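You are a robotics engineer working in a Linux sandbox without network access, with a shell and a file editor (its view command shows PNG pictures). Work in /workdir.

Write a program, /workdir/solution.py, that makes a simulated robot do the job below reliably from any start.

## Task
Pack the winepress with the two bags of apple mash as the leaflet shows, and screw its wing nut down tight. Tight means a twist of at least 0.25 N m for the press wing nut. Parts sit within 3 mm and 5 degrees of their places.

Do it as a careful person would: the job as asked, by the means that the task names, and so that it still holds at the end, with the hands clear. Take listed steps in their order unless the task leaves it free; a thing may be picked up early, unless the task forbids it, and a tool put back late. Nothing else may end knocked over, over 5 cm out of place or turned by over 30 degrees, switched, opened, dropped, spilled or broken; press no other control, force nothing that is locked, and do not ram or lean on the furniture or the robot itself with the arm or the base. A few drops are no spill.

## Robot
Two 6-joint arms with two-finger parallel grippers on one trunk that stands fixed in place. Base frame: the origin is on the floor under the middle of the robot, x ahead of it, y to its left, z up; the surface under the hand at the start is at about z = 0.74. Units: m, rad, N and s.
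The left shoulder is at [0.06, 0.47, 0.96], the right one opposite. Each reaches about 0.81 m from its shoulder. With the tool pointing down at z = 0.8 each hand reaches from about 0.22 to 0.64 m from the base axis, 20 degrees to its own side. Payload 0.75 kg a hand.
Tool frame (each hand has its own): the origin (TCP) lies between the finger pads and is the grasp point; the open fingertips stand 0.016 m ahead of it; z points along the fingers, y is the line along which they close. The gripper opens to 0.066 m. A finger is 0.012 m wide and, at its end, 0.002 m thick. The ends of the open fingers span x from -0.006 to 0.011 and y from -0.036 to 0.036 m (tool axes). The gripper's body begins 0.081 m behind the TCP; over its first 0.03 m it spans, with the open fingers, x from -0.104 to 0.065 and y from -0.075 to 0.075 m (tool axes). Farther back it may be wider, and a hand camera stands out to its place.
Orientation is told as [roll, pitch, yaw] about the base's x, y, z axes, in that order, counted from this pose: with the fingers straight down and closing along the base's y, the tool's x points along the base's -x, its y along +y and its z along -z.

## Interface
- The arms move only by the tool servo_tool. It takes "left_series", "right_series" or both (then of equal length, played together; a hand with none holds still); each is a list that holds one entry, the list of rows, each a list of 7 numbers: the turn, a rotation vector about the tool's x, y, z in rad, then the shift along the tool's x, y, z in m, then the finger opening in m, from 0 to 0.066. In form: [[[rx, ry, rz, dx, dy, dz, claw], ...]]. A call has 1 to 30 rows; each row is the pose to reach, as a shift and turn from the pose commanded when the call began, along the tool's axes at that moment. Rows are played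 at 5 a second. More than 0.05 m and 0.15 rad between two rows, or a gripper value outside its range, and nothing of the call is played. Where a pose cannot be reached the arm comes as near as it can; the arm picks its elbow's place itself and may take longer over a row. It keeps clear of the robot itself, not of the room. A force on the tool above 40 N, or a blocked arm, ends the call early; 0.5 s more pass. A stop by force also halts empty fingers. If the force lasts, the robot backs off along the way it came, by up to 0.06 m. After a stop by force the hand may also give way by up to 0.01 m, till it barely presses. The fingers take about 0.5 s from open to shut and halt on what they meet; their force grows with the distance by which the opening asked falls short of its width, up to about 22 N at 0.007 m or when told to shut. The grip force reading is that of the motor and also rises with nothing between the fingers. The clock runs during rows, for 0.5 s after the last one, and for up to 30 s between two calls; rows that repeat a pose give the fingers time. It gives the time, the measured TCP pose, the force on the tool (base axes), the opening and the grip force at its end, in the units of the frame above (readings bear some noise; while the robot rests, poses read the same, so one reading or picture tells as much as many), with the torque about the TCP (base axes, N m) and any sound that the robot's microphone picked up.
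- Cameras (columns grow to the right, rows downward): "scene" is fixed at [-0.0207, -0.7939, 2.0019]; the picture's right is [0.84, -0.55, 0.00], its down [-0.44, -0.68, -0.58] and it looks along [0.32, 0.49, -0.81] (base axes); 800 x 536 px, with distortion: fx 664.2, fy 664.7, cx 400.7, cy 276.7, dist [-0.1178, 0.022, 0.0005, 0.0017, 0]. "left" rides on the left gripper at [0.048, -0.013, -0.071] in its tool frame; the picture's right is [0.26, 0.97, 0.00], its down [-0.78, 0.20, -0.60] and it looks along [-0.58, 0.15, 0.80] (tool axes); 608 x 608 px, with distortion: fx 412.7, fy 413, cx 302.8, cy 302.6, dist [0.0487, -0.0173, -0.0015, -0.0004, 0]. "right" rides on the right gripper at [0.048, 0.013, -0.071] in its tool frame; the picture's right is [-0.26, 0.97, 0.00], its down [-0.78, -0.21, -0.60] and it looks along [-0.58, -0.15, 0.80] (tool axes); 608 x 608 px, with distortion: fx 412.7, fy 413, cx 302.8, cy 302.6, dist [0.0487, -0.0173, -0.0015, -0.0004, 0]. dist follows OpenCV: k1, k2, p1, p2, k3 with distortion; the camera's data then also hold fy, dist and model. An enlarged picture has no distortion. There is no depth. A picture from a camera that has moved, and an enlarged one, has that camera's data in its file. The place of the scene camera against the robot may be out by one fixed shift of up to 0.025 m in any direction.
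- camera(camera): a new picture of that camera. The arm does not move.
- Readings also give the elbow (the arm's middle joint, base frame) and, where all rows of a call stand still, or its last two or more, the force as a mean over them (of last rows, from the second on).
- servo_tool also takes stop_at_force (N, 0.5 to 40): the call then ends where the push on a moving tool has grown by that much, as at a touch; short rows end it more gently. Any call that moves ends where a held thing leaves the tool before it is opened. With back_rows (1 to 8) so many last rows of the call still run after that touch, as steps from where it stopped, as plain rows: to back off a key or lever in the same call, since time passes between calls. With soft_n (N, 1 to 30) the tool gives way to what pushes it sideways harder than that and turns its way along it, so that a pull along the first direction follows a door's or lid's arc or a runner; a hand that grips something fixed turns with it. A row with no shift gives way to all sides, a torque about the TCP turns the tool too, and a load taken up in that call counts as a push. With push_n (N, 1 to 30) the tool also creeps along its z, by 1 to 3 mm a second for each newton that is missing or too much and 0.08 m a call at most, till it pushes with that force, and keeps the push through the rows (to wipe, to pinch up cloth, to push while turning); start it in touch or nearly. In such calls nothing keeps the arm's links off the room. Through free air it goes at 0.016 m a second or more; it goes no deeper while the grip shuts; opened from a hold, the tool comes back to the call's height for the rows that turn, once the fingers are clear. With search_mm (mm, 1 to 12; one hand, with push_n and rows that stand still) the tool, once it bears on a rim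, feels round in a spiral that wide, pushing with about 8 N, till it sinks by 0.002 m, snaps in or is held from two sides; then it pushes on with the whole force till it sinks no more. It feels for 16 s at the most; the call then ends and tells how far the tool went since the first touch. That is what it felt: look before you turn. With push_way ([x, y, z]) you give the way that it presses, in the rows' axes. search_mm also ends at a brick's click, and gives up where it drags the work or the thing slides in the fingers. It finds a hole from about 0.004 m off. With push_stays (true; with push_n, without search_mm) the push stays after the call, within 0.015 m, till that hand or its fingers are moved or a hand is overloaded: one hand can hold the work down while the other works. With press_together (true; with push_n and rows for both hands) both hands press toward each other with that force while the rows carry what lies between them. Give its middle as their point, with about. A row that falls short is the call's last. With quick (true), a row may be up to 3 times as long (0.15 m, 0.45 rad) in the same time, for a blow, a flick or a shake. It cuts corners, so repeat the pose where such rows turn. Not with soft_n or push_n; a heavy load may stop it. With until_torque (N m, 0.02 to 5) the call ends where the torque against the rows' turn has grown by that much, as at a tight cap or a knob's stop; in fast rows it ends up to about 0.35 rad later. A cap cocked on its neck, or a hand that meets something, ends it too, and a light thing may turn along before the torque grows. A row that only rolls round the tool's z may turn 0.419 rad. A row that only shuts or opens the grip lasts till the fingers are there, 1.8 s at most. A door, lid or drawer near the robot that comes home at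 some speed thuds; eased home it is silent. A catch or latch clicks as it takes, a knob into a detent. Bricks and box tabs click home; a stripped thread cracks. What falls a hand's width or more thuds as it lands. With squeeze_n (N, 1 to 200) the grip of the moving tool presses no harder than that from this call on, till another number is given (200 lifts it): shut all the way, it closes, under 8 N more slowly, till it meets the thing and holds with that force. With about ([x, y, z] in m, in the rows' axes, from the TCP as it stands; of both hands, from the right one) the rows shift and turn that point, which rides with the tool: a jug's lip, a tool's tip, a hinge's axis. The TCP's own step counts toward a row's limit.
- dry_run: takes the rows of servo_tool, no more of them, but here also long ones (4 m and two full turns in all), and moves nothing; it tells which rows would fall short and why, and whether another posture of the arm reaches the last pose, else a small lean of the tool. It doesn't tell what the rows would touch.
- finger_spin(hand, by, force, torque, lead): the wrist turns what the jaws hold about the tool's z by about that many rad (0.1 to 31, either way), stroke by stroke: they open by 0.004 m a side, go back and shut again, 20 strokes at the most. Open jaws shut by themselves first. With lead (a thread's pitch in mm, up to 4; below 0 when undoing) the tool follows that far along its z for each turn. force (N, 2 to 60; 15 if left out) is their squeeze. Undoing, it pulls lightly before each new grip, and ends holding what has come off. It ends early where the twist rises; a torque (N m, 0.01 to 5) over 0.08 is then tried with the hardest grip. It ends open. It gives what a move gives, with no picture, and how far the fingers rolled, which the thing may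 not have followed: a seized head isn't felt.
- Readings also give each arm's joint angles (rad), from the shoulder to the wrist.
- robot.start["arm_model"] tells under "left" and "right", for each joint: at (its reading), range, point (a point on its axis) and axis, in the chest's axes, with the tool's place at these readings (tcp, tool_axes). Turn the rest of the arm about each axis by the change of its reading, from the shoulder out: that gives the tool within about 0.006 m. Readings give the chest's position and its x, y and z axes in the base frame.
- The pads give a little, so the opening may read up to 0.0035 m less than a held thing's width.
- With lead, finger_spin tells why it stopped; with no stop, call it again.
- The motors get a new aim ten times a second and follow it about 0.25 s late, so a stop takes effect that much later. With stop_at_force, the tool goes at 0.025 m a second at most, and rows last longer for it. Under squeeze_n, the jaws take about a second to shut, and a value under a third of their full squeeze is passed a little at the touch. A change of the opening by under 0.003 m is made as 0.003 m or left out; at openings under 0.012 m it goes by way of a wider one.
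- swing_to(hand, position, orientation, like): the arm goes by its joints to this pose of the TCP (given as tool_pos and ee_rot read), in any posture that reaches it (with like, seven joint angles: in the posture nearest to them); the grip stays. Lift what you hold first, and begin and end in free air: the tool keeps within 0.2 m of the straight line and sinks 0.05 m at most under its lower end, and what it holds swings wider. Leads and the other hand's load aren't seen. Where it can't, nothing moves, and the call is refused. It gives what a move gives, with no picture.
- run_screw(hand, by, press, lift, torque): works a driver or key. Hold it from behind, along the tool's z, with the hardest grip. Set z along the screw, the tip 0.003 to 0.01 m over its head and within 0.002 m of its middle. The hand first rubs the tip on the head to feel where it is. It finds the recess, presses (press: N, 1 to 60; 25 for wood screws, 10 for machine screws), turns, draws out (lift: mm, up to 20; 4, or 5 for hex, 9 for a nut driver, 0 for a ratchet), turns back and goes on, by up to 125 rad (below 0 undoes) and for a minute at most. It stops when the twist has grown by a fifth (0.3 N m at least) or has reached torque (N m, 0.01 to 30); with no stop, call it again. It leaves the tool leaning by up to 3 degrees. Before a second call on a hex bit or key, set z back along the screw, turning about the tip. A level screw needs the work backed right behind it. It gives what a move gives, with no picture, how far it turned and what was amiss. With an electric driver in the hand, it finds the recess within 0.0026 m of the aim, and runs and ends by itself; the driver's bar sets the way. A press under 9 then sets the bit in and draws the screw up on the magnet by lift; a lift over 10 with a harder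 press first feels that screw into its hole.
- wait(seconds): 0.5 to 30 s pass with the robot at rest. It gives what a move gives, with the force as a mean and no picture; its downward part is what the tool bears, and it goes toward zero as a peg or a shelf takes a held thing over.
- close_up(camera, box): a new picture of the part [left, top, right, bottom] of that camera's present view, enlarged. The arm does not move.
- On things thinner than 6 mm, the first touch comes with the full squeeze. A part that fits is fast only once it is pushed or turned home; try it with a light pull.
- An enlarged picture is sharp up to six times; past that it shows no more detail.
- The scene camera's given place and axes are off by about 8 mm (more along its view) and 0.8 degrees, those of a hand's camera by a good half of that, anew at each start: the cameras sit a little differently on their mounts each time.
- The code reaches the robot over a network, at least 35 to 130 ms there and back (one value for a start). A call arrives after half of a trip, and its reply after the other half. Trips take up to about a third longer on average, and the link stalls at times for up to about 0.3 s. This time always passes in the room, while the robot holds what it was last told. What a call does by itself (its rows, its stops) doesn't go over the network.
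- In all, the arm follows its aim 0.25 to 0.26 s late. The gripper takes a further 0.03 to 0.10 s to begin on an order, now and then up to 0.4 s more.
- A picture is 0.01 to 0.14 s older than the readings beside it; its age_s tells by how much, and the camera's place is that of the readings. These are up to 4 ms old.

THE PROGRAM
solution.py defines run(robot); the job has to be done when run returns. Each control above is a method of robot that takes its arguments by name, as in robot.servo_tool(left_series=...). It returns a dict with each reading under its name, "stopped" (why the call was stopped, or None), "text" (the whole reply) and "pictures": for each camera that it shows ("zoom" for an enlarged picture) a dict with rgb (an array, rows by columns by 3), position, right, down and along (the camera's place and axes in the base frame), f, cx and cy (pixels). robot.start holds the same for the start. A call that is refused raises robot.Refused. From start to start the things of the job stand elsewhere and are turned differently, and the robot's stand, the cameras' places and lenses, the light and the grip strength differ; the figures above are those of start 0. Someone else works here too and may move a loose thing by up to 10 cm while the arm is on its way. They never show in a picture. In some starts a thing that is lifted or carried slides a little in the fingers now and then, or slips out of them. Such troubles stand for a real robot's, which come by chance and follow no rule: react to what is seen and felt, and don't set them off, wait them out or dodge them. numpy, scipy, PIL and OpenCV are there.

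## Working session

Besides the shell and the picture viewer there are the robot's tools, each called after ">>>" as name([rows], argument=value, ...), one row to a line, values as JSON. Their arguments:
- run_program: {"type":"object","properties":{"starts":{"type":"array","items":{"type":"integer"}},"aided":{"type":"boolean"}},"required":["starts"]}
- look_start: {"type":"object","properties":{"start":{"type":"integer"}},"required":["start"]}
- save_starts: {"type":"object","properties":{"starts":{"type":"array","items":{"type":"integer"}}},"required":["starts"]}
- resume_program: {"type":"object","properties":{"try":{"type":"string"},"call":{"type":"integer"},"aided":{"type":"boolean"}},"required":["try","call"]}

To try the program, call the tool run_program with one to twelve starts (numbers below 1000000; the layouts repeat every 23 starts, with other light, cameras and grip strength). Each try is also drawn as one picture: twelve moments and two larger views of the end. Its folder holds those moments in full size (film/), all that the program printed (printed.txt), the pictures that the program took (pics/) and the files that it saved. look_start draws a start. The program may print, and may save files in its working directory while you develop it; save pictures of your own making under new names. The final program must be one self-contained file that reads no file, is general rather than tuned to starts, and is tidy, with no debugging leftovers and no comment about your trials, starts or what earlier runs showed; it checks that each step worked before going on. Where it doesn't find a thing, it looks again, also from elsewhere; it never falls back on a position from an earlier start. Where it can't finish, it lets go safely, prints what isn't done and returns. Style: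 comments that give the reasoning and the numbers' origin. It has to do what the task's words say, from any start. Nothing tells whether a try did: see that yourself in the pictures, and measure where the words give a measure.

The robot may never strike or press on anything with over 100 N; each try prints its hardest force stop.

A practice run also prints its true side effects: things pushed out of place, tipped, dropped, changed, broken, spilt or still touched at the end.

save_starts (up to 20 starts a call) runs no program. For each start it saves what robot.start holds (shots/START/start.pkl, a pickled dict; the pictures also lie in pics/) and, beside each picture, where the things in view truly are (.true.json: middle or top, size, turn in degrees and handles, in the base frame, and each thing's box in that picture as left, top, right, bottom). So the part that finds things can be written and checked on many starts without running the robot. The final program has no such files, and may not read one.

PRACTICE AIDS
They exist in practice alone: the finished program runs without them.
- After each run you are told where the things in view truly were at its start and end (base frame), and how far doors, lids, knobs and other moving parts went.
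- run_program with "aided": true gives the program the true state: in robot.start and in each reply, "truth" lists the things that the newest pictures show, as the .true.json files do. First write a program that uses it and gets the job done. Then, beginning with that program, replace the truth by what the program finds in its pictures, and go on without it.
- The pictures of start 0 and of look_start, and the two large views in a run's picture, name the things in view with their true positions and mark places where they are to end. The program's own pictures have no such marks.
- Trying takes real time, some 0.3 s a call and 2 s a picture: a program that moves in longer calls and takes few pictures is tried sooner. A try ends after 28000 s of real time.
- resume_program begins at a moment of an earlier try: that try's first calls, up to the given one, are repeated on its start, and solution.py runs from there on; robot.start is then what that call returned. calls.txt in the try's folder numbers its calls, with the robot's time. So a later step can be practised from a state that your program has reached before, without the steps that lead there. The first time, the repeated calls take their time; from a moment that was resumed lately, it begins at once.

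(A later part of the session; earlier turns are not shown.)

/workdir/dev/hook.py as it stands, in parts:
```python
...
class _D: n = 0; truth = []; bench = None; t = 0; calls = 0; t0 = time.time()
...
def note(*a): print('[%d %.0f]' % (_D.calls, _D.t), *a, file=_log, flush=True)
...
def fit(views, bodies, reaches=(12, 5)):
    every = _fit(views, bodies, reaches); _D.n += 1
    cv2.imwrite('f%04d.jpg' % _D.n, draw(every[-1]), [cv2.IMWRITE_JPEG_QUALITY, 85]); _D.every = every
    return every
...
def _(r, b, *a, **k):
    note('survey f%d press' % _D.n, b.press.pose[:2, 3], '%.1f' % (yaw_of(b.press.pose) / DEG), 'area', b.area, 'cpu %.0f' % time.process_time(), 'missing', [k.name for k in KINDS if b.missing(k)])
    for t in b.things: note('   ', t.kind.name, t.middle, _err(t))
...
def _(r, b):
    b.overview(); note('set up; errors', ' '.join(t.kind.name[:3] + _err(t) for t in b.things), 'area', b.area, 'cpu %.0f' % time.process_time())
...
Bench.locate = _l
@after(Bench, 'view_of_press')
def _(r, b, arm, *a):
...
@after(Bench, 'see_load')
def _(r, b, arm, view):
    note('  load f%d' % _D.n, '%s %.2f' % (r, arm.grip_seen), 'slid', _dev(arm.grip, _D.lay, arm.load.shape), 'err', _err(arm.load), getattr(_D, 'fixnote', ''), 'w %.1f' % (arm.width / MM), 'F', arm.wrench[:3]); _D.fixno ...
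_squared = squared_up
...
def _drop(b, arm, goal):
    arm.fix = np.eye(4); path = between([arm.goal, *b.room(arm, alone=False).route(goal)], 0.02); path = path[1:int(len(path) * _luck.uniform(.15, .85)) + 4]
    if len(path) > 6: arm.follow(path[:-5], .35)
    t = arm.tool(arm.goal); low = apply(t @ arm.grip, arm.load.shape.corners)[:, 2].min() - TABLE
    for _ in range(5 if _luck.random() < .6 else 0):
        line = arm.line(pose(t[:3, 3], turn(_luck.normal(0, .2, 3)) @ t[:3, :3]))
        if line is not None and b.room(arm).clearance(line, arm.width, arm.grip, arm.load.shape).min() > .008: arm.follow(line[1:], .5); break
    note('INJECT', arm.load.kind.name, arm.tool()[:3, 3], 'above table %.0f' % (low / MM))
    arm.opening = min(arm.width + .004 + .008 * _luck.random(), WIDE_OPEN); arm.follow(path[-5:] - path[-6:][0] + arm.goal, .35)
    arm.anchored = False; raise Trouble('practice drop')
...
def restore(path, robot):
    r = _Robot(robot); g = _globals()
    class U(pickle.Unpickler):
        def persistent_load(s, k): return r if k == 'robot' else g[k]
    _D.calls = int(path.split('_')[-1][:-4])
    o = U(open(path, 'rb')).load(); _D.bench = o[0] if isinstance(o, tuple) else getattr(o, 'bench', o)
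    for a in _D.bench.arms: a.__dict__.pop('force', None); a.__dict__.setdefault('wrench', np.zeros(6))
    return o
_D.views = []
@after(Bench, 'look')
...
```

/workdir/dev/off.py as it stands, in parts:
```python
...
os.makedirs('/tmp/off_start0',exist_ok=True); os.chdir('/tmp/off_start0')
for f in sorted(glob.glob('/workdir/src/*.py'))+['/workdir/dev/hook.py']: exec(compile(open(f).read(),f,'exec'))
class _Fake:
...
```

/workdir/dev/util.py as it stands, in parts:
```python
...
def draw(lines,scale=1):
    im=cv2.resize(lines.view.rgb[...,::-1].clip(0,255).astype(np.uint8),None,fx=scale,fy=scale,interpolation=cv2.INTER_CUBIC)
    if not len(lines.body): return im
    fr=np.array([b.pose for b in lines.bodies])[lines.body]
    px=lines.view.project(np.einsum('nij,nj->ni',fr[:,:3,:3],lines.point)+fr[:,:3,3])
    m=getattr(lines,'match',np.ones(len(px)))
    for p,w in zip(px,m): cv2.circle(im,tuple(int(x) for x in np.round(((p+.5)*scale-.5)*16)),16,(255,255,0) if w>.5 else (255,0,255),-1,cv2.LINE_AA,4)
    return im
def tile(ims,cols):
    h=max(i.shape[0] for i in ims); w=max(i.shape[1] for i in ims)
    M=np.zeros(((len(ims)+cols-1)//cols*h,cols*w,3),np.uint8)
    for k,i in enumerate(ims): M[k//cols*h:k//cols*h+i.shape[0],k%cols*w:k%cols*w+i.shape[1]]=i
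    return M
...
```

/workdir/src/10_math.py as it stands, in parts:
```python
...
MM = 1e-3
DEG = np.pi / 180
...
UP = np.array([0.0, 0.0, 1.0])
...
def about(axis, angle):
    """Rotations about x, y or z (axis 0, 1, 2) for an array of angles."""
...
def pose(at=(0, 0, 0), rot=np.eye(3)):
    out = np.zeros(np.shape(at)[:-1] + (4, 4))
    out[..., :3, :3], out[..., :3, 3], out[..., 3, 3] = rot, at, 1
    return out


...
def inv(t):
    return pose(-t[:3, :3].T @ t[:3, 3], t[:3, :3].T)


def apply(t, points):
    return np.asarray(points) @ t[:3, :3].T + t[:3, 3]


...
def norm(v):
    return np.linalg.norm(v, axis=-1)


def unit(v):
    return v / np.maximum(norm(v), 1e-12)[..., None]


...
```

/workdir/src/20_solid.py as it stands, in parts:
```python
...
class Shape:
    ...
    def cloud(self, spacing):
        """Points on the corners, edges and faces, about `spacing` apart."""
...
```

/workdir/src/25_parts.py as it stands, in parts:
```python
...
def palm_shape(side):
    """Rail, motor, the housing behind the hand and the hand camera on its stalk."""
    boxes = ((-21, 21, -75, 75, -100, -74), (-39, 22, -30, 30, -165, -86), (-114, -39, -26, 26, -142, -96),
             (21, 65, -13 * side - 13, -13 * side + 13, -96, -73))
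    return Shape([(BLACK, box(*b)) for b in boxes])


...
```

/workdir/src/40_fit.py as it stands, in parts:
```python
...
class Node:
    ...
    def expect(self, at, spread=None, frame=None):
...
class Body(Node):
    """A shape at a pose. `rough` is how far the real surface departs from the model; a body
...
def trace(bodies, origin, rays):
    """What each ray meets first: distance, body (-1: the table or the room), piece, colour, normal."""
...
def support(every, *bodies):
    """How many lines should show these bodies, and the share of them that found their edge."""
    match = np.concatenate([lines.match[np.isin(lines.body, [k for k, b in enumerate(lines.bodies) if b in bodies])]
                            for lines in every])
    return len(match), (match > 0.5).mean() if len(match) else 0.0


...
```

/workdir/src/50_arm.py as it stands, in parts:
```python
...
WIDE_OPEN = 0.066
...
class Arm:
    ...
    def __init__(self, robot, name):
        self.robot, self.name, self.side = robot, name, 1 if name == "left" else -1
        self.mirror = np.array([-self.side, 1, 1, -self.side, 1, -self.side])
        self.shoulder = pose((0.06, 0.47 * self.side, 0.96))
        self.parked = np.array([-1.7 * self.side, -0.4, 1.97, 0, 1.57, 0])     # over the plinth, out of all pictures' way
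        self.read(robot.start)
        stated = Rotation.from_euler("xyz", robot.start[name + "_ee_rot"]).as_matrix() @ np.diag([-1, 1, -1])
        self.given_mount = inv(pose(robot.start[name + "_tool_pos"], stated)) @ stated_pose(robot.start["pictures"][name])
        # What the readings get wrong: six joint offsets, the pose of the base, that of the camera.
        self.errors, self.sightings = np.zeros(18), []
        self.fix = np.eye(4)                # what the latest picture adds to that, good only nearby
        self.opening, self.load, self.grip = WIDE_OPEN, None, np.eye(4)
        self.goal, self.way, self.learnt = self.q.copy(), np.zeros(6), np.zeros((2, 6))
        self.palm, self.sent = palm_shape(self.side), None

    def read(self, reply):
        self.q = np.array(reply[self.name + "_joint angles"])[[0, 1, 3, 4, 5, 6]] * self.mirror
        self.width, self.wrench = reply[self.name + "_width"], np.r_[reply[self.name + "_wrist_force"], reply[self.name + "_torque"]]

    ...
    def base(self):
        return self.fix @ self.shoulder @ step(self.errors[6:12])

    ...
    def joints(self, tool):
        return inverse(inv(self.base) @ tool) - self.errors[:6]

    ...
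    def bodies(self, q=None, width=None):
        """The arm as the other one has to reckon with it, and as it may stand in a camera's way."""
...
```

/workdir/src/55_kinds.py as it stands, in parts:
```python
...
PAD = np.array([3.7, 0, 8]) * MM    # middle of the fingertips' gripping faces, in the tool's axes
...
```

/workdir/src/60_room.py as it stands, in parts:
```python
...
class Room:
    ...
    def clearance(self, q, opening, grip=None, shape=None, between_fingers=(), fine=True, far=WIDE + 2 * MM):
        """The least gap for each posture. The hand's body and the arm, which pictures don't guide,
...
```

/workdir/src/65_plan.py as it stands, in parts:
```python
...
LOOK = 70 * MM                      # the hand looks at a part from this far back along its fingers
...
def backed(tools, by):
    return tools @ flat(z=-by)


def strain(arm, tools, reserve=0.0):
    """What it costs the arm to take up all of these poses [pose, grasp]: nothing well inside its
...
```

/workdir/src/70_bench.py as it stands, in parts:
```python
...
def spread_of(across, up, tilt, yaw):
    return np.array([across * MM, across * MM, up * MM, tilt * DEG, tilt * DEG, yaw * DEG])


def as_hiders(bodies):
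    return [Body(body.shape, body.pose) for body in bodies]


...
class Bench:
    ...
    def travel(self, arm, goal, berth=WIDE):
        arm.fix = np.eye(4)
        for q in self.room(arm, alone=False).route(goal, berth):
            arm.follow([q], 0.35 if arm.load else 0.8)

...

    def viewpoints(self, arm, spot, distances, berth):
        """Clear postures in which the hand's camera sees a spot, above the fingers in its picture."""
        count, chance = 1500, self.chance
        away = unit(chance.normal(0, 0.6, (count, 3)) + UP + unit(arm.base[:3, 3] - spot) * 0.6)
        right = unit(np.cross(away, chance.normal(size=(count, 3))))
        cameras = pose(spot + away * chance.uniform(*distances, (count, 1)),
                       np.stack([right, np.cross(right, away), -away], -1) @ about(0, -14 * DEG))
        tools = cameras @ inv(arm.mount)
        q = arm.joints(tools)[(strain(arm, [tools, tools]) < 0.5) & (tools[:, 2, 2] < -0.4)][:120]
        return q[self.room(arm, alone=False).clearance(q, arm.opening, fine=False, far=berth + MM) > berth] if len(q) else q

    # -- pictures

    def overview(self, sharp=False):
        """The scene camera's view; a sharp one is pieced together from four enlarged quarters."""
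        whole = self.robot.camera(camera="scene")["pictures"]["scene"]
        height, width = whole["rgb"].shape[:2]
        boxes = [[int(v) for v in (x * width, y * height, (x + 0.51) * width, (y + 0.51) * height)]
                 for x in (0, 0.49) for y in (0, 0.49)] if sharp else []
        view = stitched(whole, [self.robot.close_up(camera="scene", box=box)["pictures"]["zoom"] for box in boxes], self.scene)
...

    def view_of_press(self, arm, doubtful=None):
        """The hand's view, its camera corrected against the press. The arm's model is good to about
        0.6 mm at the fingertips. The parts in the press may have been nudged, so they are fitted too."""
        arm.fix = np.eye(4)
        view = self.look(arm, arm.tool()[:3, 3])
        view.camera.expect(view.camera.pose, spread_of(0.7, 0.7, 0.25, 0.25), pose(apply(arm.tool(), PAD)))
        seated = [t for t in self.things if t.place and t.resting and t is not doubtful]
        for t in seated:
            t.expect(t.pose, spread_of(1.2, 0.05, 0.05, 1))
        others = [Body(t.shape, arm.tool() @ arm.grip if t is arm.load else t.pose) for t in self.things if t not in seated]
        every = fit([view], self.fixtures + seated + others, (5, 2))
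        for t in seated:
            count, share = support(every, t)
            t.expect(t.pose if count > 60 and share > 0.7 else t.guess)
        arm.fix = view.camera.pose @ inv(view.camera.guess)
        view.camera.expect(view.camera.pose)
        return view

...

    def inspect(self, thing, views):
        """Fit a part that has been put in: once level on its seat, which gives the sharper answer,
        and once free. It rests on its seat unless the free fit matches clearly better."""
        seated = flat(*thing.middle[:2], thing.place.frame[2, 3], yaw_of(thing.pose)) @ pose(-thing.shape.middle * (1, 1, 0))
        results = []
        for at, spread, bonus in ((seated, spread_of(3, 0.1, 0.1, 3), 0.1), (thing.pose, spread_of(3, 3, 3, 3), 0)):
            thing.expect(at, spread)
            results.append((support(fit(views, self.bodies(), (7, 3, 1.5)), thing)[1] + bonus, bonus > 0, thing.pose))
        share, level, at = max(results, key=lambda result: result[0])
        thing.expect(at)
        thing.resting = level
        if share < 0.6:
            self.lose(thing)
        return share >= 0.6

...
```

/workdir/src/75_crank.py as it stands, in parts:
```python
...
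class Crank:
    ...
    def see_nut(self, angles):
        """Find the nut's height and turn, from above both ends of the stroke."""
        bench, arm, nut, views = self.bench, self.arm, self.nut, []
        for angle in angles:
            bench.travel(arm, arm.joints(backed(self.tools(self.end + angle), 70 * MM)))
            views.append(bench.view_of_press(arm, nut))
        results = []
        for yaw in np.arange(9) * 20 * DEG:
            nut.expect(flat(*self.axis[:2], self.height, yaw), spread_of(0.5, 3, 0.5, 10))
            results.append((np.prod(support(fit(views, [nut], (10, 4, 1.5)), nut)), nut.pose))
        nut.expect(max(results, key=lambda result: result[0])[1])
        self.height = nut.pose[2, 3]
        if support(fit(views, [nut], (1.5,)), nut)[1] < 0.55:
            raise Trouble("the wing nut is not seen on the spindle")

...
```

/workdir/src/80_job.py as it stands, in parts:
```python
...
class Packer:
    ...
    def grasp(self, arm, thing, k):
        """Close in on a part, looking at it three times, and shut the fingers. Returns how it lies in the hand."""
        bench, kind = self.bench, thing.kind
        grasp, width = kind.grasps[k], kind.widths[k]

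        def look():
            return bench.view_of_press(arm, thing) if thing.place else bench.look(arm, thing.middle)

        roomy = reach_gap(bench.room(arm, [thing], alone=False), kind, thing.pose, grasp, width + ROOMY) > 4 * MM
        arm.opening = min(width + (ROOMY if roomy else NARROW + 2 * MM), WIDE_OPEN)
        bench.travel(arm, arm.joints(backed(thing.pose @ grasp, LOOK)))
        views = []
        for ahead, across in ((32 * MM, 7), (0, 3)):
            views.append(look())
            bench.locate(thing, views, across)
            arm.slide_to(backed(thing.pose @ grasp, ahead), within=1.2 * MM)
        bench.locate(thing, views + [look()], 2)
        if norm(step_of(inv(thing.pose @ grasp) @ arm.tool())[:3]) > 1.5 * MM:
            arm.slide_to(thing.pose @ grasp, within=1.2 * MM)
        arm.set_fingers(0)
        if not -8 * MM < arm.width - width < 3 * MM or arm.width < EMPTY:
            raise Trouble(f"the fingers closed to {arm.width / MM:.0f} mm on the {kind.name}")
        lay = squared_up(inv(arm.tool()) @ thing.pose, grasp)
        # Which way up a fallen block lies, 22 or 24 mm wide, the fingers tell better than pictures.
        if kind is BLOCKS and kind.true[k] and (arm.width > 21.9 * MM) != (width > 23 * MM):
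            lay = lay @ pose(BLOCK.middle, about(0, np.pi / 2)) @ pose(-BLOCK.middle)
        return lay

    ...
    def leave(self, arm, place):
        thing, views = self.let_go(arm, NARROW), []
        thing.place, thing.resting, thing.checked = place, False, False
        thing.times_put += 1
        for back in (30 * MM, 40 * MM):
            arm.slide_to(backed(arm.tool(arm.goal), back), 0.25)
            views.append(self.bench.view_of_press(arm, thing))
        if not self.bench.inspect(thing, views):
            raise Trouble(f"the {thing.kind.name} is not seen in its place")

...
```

>>> resume_program(try="021_start102", call=1071, aided=true)

```text
start 102: the program crashed; ended at 1934 s after 255 calls; force stops 0; side effects: cider nut is still touched; picture: runs/023_start102/film.png
truly, at the start (base frame, m): apple mash bag middle [0.308, -0.018, 0.774], turned -134.0 degrees; basket half middle [0.603, 0.026, 0.785], turned -88.0 degrees; locking pin middle [0.36, -0.329, 0.768], turned -121.0 degrees; press board middle [0.327, 0.204, 0.755], turned -131.0 degrees; press block middle [0.417, -0.472, 0.751], turned 3.0 degrees; press block middle [0.379, -0.538, 0.751], turned 23.0 degrees; apple mash bag middle [0.462, 0.156, 0.774], turned 132.0 degrees; basket half middle [0.579, -0.236, 0.785], turned 93.0 degrees; locking pin middle [0.333, -0.373, 0.768], turned -121.0 degrees; press board middle [0.555, 0.276, 0.755], turned 28.0 degrees; press block middle [0.558, -0.473, 0.751], turned 27.0 degrees; press block middle [0.318, -0.221, 0.751], turned 77.0 degrees; press wing nut middle [0.456, -0.309, 0.757], turned -81.0 degrees; pin holder middle [0.346, -0.351, 0.755], turned -121.0 degrees
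truly, at the end (base frame, m): apple mash bag middle [0.48, -0.103, 0.838], turned -88.0 degrees; basket half middle [0.487, -0.101, 0.841], turned -90.0 degrees; locking pin middle [0.451, -0.025, 0.884], turned 89.0 degrees; press board middle [0.422, -0.1, 0.887], turned 90.0 degrees; press block middle [0.45, -0.072, 0.913], turned 179.0 degrees; press block middle [0.449, -0.129, 0.913], turned 179.0 degrees; apple mash bag middle [0.419, -0.101, 0.838], turned 90.0 degrees; basket half middle [0.416, -0.101, 0.841], turned 90.0 degrees; locking pin middle [0.451, -0.176, 0.884], turned 89.0 degrees; press board middle [0.477, -0.1, 0.887], turned -91.0 degrees; press block middle [0.422, -0.098, 0.935], turned 88.0 degrees; press block middle [0.477, -0.102, 0.935], turned 87.0 degrees; press wing nut middle [0.45, -0.1, 0.963], turned 38.0 degrees; pin holder middle [0.346, -0.351, 0.755], turned -121.0 degrees; leaflet middle [0.81, -0.077, 0.873], turned -81.0 degrees
Traceback (most recent call last):
  File "solution.py", line 2598, in run
    went,twist=c.push(6*DEG,force)
               ~~~~~~^^^^^^^^^^^^^
  File "solution.py", line 2393, in wrapped
    r = orig(*a, **k); f(r, *a, **k); return r
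  File "solution.py", line 1970, in push
    went = self.advance(min(by, self.angle - self.end + 5 * DEG), force, **options)
  File "solution.py", line 1960, in advance
    arm.follow(path + jacobian(path[-1])[:3].T @ about(2, before - by) @ (0, -force, 0) / STIFFNESS, 0.2, free=False, **options)
    ~~~~~~~~~~^^^^^^^^^^^^^^^^^^^^^^^^^^^^^^^^^^^^^^^^^^^^^^^^^^^^^^^^^^^^^^^^^^^^^^^^^^^^^^^^^^^^^^^^^^^^^^^^^^^^^^^^^^^^^^^^^^
  File "solution.py", line 2491, in _f
    q0 = a.q.copy(); _follow(a, path, pace, free, **k)
                     ~~~~~~~^^^^^^^^^^^^^^^^^^^^^^^^^^
  File "solution.py", line 964, in follow
    raise Trouble(f"the {self.name} arm was stopped: {stopped}")
<run_path>.Trouble: the right arm was stopped: stopped in row 3 (right hand): the arm was blocked (hand on something outside); the commanded pose is now the measured one
```

```bash
cd /workdir && awk '/checkpoint/{f=1} f' runs/023_start102/log.txt | cut -c1-210 | sed 's/   crank//' | awk '/angle/{if(NR>40||NR%4==0)print;next} NR>40{print}' | tail -75
```

```text
[1185 1833] 6 F 0.0: angle 132 went 4.5 twist 0.16 [-2.5  -3.6  -0.5   0.09 -0.06 -0.03] [-2.16 -3.2  -0.42]
[1189 1838] 6 F 0.0: angle 109 went 6.0 twist 0.17 [-3.2  -4.1  -0.3   0.03 -0.06 -0.02] [-2.94 -3.92 -0.27]
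[1199 1851] 6 F 0.0: angle 277 went 5.2 twist 0.25 [ 5.6   4.3   1.   -0.06  0.   -0.02] [5.58 4.12 0.8 ]
[1204 1855] 6 F 0.0: angle 263 went 4.2 twist 0.20 [ 5.7   3.6   0.4  -0.06  0.09 -0.04] [5.26 3.24 0.48]
[1208 1859] 6 F 0.0: angle 245 went 3.8 twist 0.11 [ 4.7   3.4   1.5  -0.01  0.07 -0.01] [4.38 3.24 1.65]
[1213 1863] 6 F 1.5: angle 226 went 12.0 twist 0.06 [ 4.    2.2   1.1  -0.02  0.02 -0.01] [3.9 2.1 1.1]
[1230 1872] 6 F 0.0: angle 189 went 4.0 twist 0.11 [-1.3  -3.1   0.7   0.05 -0.04  0.  ] [-1.09 -2.87  0.74]
[1237 1876] 6 F 0.0: angle 174 went 4.5 twist 0.12 [-2.8  -2.9  -0.2   0.05 -0.03  0.  ] [-2.63 -2.68 -0.15]
[1238 1877] 6 F 0.0: angle 171 went 2.2 twist 0.13 [-2.7  -3.    0.1   0.04 -0.07 -0.02] [-2.38 -2.77  0.12]
[1239 1878] 6 F 1.5: angle 164 went 7.8 twist 0.15 [-2.5  -2.8  -0.5  -0.02  0.    0.02] [-2.53 -2.86 -0.55]
[1241 1878] [(913, 450, -128, -180.0, 'blo'), (913, 450, -72, 180.0, 'blo'), (935, 422, -99, 90.0, 'blo'), (935, 477, -100, 90.0, 'blo'), (963, 450, -100, 154.0, 'win')]
[1242 1879] 6 F 0.0: angle 161 went 3.0 twist 0.14 [-2.2  -3.    0.5   0.05 -0.04 -0.02] [-1.99 -2.77  0.55]
[1243 1881] 6 F 1.5: angle 151 went 9.8 twist 0.12 [-0.8  -2.3  -0.7  -0.07  0.06 -0.02] [-1.1  -2.65 -0.74]
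[1245 1881] [(913, 450, -128, -180.0, 'blo'), (913, 450, -72, 180.0, 'blo'), (935, 422, -99, 90.0, 'blo'), (935, 477, -100, 90.0, 'blo'), (963, 450, -100, 142.0, 'win')]
[1246 1882] 6 F 0.0: angle 144 went 6.7 twist 0.12 [-2.   -2.5  -0.3   0.05 -0.07 -0.04] [-1.67 -2.24 -0.26]
[1247 1883] 6 F 0.0: angle 140 went 3.7 twist 0.16 [-2.2  -3.6  -0.7   0.03 -0.06 -0.02] [-1.93 -3.42 -0.68]
[1248 1884] 6 F 0.0: angle 134 went 6.2 twist 0.14 [-1.2  -3.3  -0.7  -0.03  0.05 -0.03] [-1.41 -3.49 -0.72]
[1250 1884] [(913, 450, -128, -180.0, 'blo'), (913, 450, -72, 180.0, 'blo'), (935, 422, -99, 90.0, 'blo'), (935, 477, -100, 90.0, 'blo'), (963, 450, -100, 127.0, 'win')]
[1251 1886] 6 F 0.0: angle 130 went 3.7 twist 0.22 [-3.6  -4.7   0.4   0.06 -0.11 -0.03] [-3.11 -4.34  0.46]
[1252 1886] 6 F 0.0: angle 126 went 4.2 twist 0.14 [-2.5  -3.   -1.    0.03 -0.07  0.02] [-2.22 -2.78 -0.98]
[1253 1888] 6 F 0.0: angle 123 went 2.8 twist 0.17 [-3.1  -3.6   0.    0.06 -0.07 -0.02] [-2.76 -3.29  0.05]
[1254 1889] 6 F 1.5: angle 119 went 4.2 twist 0.16 [-2.6  -2.4  -0.4  -0.01  0.09 -0.04] [-2.92 -2.58 -0.39]
[1256 1889] [(913, 450, -128, -180.0, 'blo'), (913, 450, -72, 180.0, 'blo'), (935, 422, -99, 90.0, 'blo'), (935, 477, -100, 90.0, 'blo'), (963, 450, -100, 109.0, 'win')]
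[1257 1890] 6 F 1.5: angle 112 went 7.5 twist 0.17 [-3.1  -3.1  -1.2   0.01  0.01 -0.03] [-3.11 -3.09 -1.19]
[1259 1890] [(913, 450, -128, -180.0, 'blo'), (913, 450, -72, 180.0, 'blo'), (935, 422, -99, 90.0, 'blo'), (935, 477, -100, 90.0, 'blo'), (963, 450, -100, 103.0, 'win')]
[1260 1891] 6 F 0.0: angle 107 went 4.7 twist 0.21 [-4.2  -3.9  -1.    0.01 -0.02  0.01] [-4.12 -3.83 -1.  ]
[1266 1902] 6 F 0.0: angle 285 went 5.5 twist 0.25 [ 5.3   3.6   0.5  -0.04  0.   -0.01] [5.28 3.48 0.37]
[1267 1903] 6 F 0.0: angle 281 went 4.5 twist 0.16 [ 3.7   3.4   0.4  -0.07  0.08 -0.02] [3.3  3.05 0.36]
[1268 1904] 6 F 0.0: angle 277 went 4.0 twist 0.19 [ 4.5   4.    1.6  -0.02  0.08  0.03] [4.12 3.83 1.65]
[1269 1905] 6 F 0.0: angle 273 went 4.2 twist 0.19 [ 4.6   4.1   0.4  -0.05  0.07  0.02] [4.25 3.85 0.34]
[1271 1905] [(913, 450, -128, -180.0, 'blo'), (913, 450, -72, 180.0, 'blo'), (935, 422, -99, 90.0, 'blo'), (935, 477, -100, 90.0, 'blo'), (963, 450, -100, 84.0, 'win')]
[1272 1906] 6 F 0.0: angle 268 went 4.5 twist 0.17 [ 4.5   3.4   1.5  -0.02  0.07 -0.03] [4.18 3.2  1.65]
[1273 1908] 6 F 0.0: angle 264 went 4.2 twist 0.15 [4.4  3.3  0.5  0.   0.11 0.04] [3.89 3.14 0.67]
[1274 1909] 6 F 0.0: angle 261 went 3.0 twist 0.16 [ 4.7   3.6   1.7  -0.04  0.05  0.03] [4.44 3.42 1.61]
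[1275 1910] 6 F 1.5: angle 257 went 3.8 twist 0.19 [ 4.9   2.    1.4   0.01 -0.07 -0.01] [5.23 2.14 1.3 ]
[1277 1910] [(913, 450, -128, -180.0, 'blo'), (913, 450, -72, 180.0, 'blo'), (935, 422, -99, 90.0, 'blo'), (935, 477, -100, 90.0, 'blo'), (963, 450, -100, 69.0, 'win')]
[1278 1911] 6 F 1.5: angle 252 went 4.8 twist 0.19 [ 5.8   3.    1.2  -0.07  0.04 -0.01] [5.58 2.72 1.07]
[1280 1911] [(913, 450, -128, -180.0, 'blo'), (913, 450, -72, 180.0, 'blo'), (935, 422, -99, 89.0, 'blo'), (935, 477, -100, 90.0, 'blo'), (963, 450, -100, 65.0, 'win')]
[1281 1912] 6 F 1.5: angle 249 went 3.8 twist 0.20 [ 6.6   3.5   1.7  -0.06  0.05  0.  ] [6.34 3.24 1.61]
[1283 1912] [(913, 449, -128, 180.0, 'blo'), (913, 450, -72, 179.0, 'blo'), (913, 450, -72, 180.0, 'blo'), (935, 422, -99, 89.0, 'blo'), (935, 477, -100, 89.0, 'blo'), (935, 477, -100, 90.0, 'blo'), (963, 450, 
[1284 1914] 6 F 1.5: angle 245 went 4.0 twist 0.18 [ 6.7   3.9   0.9  -0.03  0.05  0.03] [6.45 3.75 0.85]
[1286 1914] [(913, 449, -128, 180.0, 'blo'), (913, 450, -72, 179.0, 'blo'), (935, 422, -98, 89.0, 'blo'), (935, 477, -101, 89.0, 'blo'), (963, 450, -100, 58.0, 'win')]
[1287 1915] 6 F 1.5: angle 243 went 1.3 twist 0.18 [ 6.9   4.    1.8  -0.05  0.05 -0.03] [6.65 3.75 1.81]
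[1289 1915] [(913, 449, -128, 180.0, 'blo'), (913, 450, -72, 179.0, 'blo'), (935, 422, -98, 89.0, 'blo'), (935, 477, -101, 89.0, 'blo'), (963, 450, -100, 57.0, 'win')]
[1290 1916] 6 F 3.0: angle 240 went 3.5 twist 0.20 [ 6.4   2.2   1.4   0.01 -0.12  0.04] [6.94 2.47 1.06]
[1292 1916] [(913, 449, -128, 180.0, 'blo'), (913, 450, -72, 179.0, 'blo'), (935, 422, -98, 89.0, 'blo'), (935, 477, -101, 89.0, 'blo'), (963, 450, -100, 54.0, 'win')]
[1293 1918] 6 F 4.5: angle 236 went 3.5 twist 0.25 [ 8.5   1.8   2.1  -0.08  0.04  0.01] [8.27 1.5  1.89]
[1295 1918] [(913, 449, -128, 180.0, 'blo'), (913, 450, -72, 179.0, 'blo'), (935, 422, -98, 89.0, 'blo'), (935, 477, -101, 89.0, 'blo'), (963, 450, -100, 51.0, 'win'), (963, 450, -100, 52.0, 'win')]
[1296 1919] 6 F 6.0: angle 233 went 3.5 twist 0.27 [10.8   3.4   1.1  -0.07  0.05  0.01] [10.53  3.11  0.95]
[1298 1919] [(913, 449, -128, 180.0, 'blo'), (913, 450, -72, 179.0, 'blo'), (935, 422, -98, 89.0, 'blo'), (935, 477, -101, 89.0, 'blo'), (963, 450, -100, 48.0, 'win')]
[1299 1921] 6 F 7.5: angle 231 went 2.0 twist 0.36 [11.7   0.8   1.    0.04 -0.03  0.  ] [11.86  0.97  1.07]
[1301 1921] [(913, 449, -128, 179.0, 'blo'), (913, 450, -72, 179.0, 'blo'), (935, 422, -98, 89.0, 'blo'), (935, 477, -101, 89.0, 'blo'), (963, 450, -100, 46.0, 'win'), (963, 450, -100, 47.0, 'win')]
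[1302 1922] 6 F 9.0: angle 229 went 1.5 twist 0.40 [13.1   0.7   2.6  -0.07  0.06  0.  ] [12.79  0.39  2.5 ]
[1304 1922] [(913, 449, -129, 179.0, 'blo'), (913, 450, -72, 179.0, 'blo'), (935, 422, -98, 89.0, 'blo'), (935, 477, -101, 88.0, 'blo'), (963, 450, -100, 44.0, 'win')]
[1305 1924] 6 F 10.5: angle 227 went 2.8 twist 0.43 [11.8  -2.3   5.8  -0.01 -0.03  0.03] [11.93 -2.25  5.58]
[1307 1924] [(913, 449, -129, 179.0, 'blo'), (913, 450, -72, 179.0, 'blo'), (935, 422, -98, 89.0, 'blo'), (935, 477, -101, 88.0, 'blo'), (963, 450, -100, 43.0, 'win')]
[1308 1925] 6 F 12.0: angle 225 went 1.2 twist 0.47 [13.9  -1.6   1.7  -0.13  0.05  0.09] [13.6  -1.99  1.04]
[1310 1925] [(913, 449, -129, 179.0, 'blo'), (913, 450, -72, 179.0, 'blo'), (935, 422, -98, 89.0, 'blo'), (935, 477, -102, 88.0, 'blo'), (963, 450, -100, 42.0, 'win')]
[1311 1927] 6 F 13.5: angle 224 went 1.0 twist 0.55 [13.4  -5.    4.   -0.06 -0.09  0.09] [13.8  -4.91  3.13]
[1313 1927] [(913, 449, -129, 179.0, 'blo'), (913, 450, -72, 179.0, 'blo'), (935, 422, -98, 89.0, 'blo'), (935, 477, -102, 88.0, 'blo'), (963, 450, -100, 41.0, 'win')]
[1314 1928] 6 F 15.0: angle 223 went 1.2 twist 0.63 [15.   -6.4   6.5  -0.08  0.    0.1 ] [14.96 -6.53  5.8 ]
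[1316 1928] [(913, 449, -129, 179.0, 'blo'), (913, 450, -72, 179.0, 'blo'), (935, 422, -98, 89.0, 'blo'), (935, 477, -102, 88.0, 'blo'), (963, 450, -100, 39.0, 'win'), (963, 450, -100, 40.0, 'win')]
[1317 1929] 6 F 16.5: angle 222 went 0.8 twist 0.70 [ 12.   -11.8   11.2   -0.22   0.17   0.21] [ 11.1  -12.56  10.11]
[1319 1929] [(913, 449, -129, 179.0, 'blo'), (913, 450, -72, 179.0, 'blo'), (935, 422, -98, 89.0, 'blo'), (935, 477, -102, 88.0, 'blo'), (963, 450, -100, 39.0, 'win')]
[1320 1931] 6 F 18.0: angle 222 went 0.3 twist 0.70 [ 12.5  -11.    10.5   -0.15   0.02   0.19] [ 12.34 -11.27   9.21]
[1322 1931] [(913, 449, -129, 179.0, 'blo'), (913, 450, -72, 179.0, 'blo'), (935, 422, -98, 88.0, 'blo'), (935, 477, -102, 87.0, 'blo'), (963, 450, -100, 39.0, 'win')]
[1323 1932] 6 F 19.5: angle 221 went 0.8 twist 0.80 [ 13.9  -13.     7.1   -0.13  -0.02   0.13] [ 13.95 -13.18   5.93]
[1325 1932] [(913, 449, -129, 179.0, 'blo'), (913, 450, -72, 179.0, 'blo'), (935, 422, -98, 88.0, 'blo'), (935, 477, -102, 87.0, 'blo'), (963, 450, -100, 38.0, 'win')]
[1326 1934] STOPPED servo_tool stopped in row 3 (right hand): the arm was blocked (hand on something outside); the commanded pose is now the measured one
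[1326 1934] TROUBLE f12 the right arm was stopped: stopped in row 3 (right hand): the arm was blocked (hand on something outside); the commanded pose is now the measured one
```

```bash
cd /workdir && cp bak/07/50_arm.py bak/07/75_crank.py src/ && cp bak/07/hook.py dev/hook.py && python3 - <<'EOF'
import sys; sys.path.insert(0,'/workdir/tools'); from ed import *
sub('50','''        self.palm, self.sent = palm_shape(self.side), None
''','''        self.palm, self.sent, self.watching = palm_shape(self.side), None, False
''')
sub('70','''        arm.fix = np.eye(4)
        for q in self.room''','''        arm.fix, arm.watching = np.eye(4), False
        for q in self.room''')
cut('70','    def viewpoints(','    # -- pictures','''    def viewpoints(self, arm, spot, distances, berth, also=()):
        """Clear postures in which the hand's camera sees a spot, above the fingers in its picture."""
        count, chance, room = 1500, self.chance, self.room(arm, alone=False)
        away = unit(chance.normal(0, 0.6, (count, 3)) + UP + unit(arm.base[:3, 3] - spot) * 0.6)
        right = unit(np.cross(away, chance.normal(size=(count, 3))))
        cameras = pose(spot + away * chance.uniform(*distances, (count, 1)),
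                       np.stack([right, np.cross(right, away), -away], -1) @ about(0, -14 * DEG))
        tools = cameras @ inv(arm.mount)
        q = arm.joints(tools)[(strain(arm, [tools, tools]) < 0.5) & (tools[:, 2, 2] < -0.4)][:160]
        room.bodies += also
        return q[room.clearance(q, arm.opening, fine=False, far=berth + MM) > berth] if len(q) else q

    def watch(self, arm, targets):
        """One picture tells a held part's distance poorly, and the fingers hide much of it. So post the
        other hand where it sees most of the part at these poses, and across this hand's line of sight."""
        watcher, shape, tools = self.other(arm), arm.load.shape, targets @ inv(arm.grip)
        hands = [arm.bodies(arm.joints(tool)) for tool in (*tools, backed(tools[-1], LOOK))]
        spot, points = apply(targets[-1], shape.middle), shape.cloud(shape.radius / 5)
        watcher.opening = WIDE_OPEN
        options = self.viewpoints(watcher, spot, (0.17, 0.27), 0.025, sum(hands, []))

        def merit(q):
            eye = (watcher.tool(q) @ watcher.mount)[:3, 3]
            shown = [np.mean(trace([Body(shape, at), *hand, *self.bodies([arm.load])], eye, unit(apply(at, points) - eye))[1] == 0)
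                     for at, hand in list(zip(targets, hands))[-2:]]
            return sum(shown) * norm(np.cross(unit(eye - spot), unit((tools[-1] @ arm.mount)[:3, 3] - spot))) / norm(eye - spot)

        if len(options):
            self.travel(watcher, max(options, key=merit))
            watcher.watching = True

''')
cut('70','    def view_of_press(','    def inspect(self','''    def views_of_press(self, arm, doubtful=None):
        """This hand's view and the watching one's, their cameras corrected against the press. The arm's model
        is good to about 0.7 mm at the fingertips. The parts in the press may have been nudged, so they are fitted too."""
        lookers, views = [arm] + [self.other(arm)] * self.other(arm).watching, []
        for looker, slack in zip(lookers, (0.7, 1.5)):
            looker.fix = np.eye(4)
            spot = apply(arm.tool(), PAD)
            views.append(self.look(looker, spot))
            views[-1].camera.expect(views[-1].camera.pose, spread_of(slack, slack, 0.25, 0.25), pose(spot))
        seated = [t for t in self.things if t.place and t.resting and t is not doubtful]
        for t in seated:
            t.expect(t.pose, spread_of(1.2, 0.05, 0.05, 1))
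        others = as_hiders(t for t in self.things if t not in seated and t is not arm.load)
        if arm.load:                    # seen by both cameras, it ties them together
            others.append(Body(arm.load.shape, arm.tool() @ arm.grip, spread_of(2, 2, 2, 2), arm.load.rough))
        every = fit(views, self.fixtures + seated + others, (5, 2))
        for t in seated:
            count, share = support(every, t)
            t.expect(t.pose if count > 60 and share > 0.7 else t.guess)
        arm.fix = views[0].camera.pose @ inv(views[0].camera.guess)
        for view in views:
            view.camera.expect(view.camera.pose)
        return views

    def see_load(self, arm, views):
        """Find how the held part lies in the hand. The pads fix it across the closing line, but it may slide
        along them and pivot. It is expected where it was last known for sure, unless another pose is plainly better."""
        tool, load, sure = arm.tool(), arm.load, len(views) > 1
        hiders = as_hiders(self.bodies([load]))

        def tried(start, slack, reaches):
            body = Body(load.shape, tool @ arm.gripped, rough=load.rough)
            body.expect(body.pose, np.array([slack * MM, 0.7 * MM, slack * MM, DEG, 1.5 * slack * DEG, 2 * DEG]), tool @ pose(PAD))
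            body.pose = tool @ start
            count, share = support(fit(views, [body] + hiders, reaches), body)
            return share * min(count / 20, 1), inv(tool) @ body.pose

        share, grip = tried(arm.grip, 2.5 if sure else 1.5, (4, 1.5))
        if share < min(arm.grip_seen - 0.06, 0.85):
            pivots = [pose(PAD) @ pose(rot=about(1, angle * DEG)) @ pose(-PAD) @ arm.grip for angle in (0, 10, -10, 20, -20)]
            other = max((tried(start, 5, (10, 5, 1.5)) for start in pivots), key=lambda result: result[0])
            if other[0] > max(share + 0.06, 0.62):
                (share, grip), sure = other, True
        if share > 0.5:
            arm.grip, arm.grip_seen, arm.gripped = grip, share, grip if sure else arm.gripped
        load.expect(tool @ arm.grip)
        return share > 0.5

''')
import re
for f in ('80','75'):
    p=glob.glob('/workdir/src/'+f+'*')[0]; s=open(p).read()
    s=s.replace('views.append(bench.view_of_press(arm, nut))','views += bench.views_of_press(arm, nut)')
    s=s.replace('views.append(self.bench.view_of_press(arm, thing))','views += self.bench.views_of_press(arm, thing)')
    s=s.replace('return bench.view_of_press(arm, thing) if thing.place else bench.look(arm, thing.middle)','return bench.views_of_press(arm, thing) if thing.place else [bench.look(arm, thing.middle)]')
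    s=s.replace('views.append(look())','views += look()').replace('views + [look()]','views + look()')
    s=s.replace('view_of_press','views_of_press')
    s=re.sub(r'see_load\(arm, ((self\.)?bench\.look\(arm, [^\n]*?\))\)(:?)\n',r'see_load(arm, [\1])\3\n',s)
    open(p,'w').write(s)
s=open('dev/hook.py').read().replace('view_of_press','views_of_press').replace("def _(r, b, arm, view):\n    note('  load","def _(r, b, arm, views):\n    note('  load")
s=s.replace("cv2.imwrite('f%04d.jpg' % _D.n, draw(every[-1])","cv2.imwrite('f%04d.jpg' % _D.n, draw(every[-1]) if len(every) != 2 else tile([draw(l) for l in every], 2)")
s=s.replace("    return o\n_D.views","    for a in _D.bench.arms: a.__dict__.setdefault('watching', False)\n    return o\n_D.views")
open('dev/hook.py','w').write(s)
EOF
grep -n "see_load" src/80_job.py
```

```text
62:        if not self.bench.see_load(arm, [self.bench.look(arm, arm.tool()[:3, 3])]):
85:            self.bench.see_load(arm, self.bench.views_of_press(arm))
104:            self.bench.see_load(arm, self.bench.views_of_press(arm))
117:            self.bench.see_load(arm, self.bench.views_of_press(arm))
142:        bench.see_load(arm, bench.views_of_press(arm))
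158:        bench.see_load(arm, bench.views_of_press(arm))
179:        bench.see_load(arm, [bench.look(arm, at[:3, 3])])
244:        self.bench.see_load(arm, [self.bench.look(arm, arm.tool()[:3, 3])])
```

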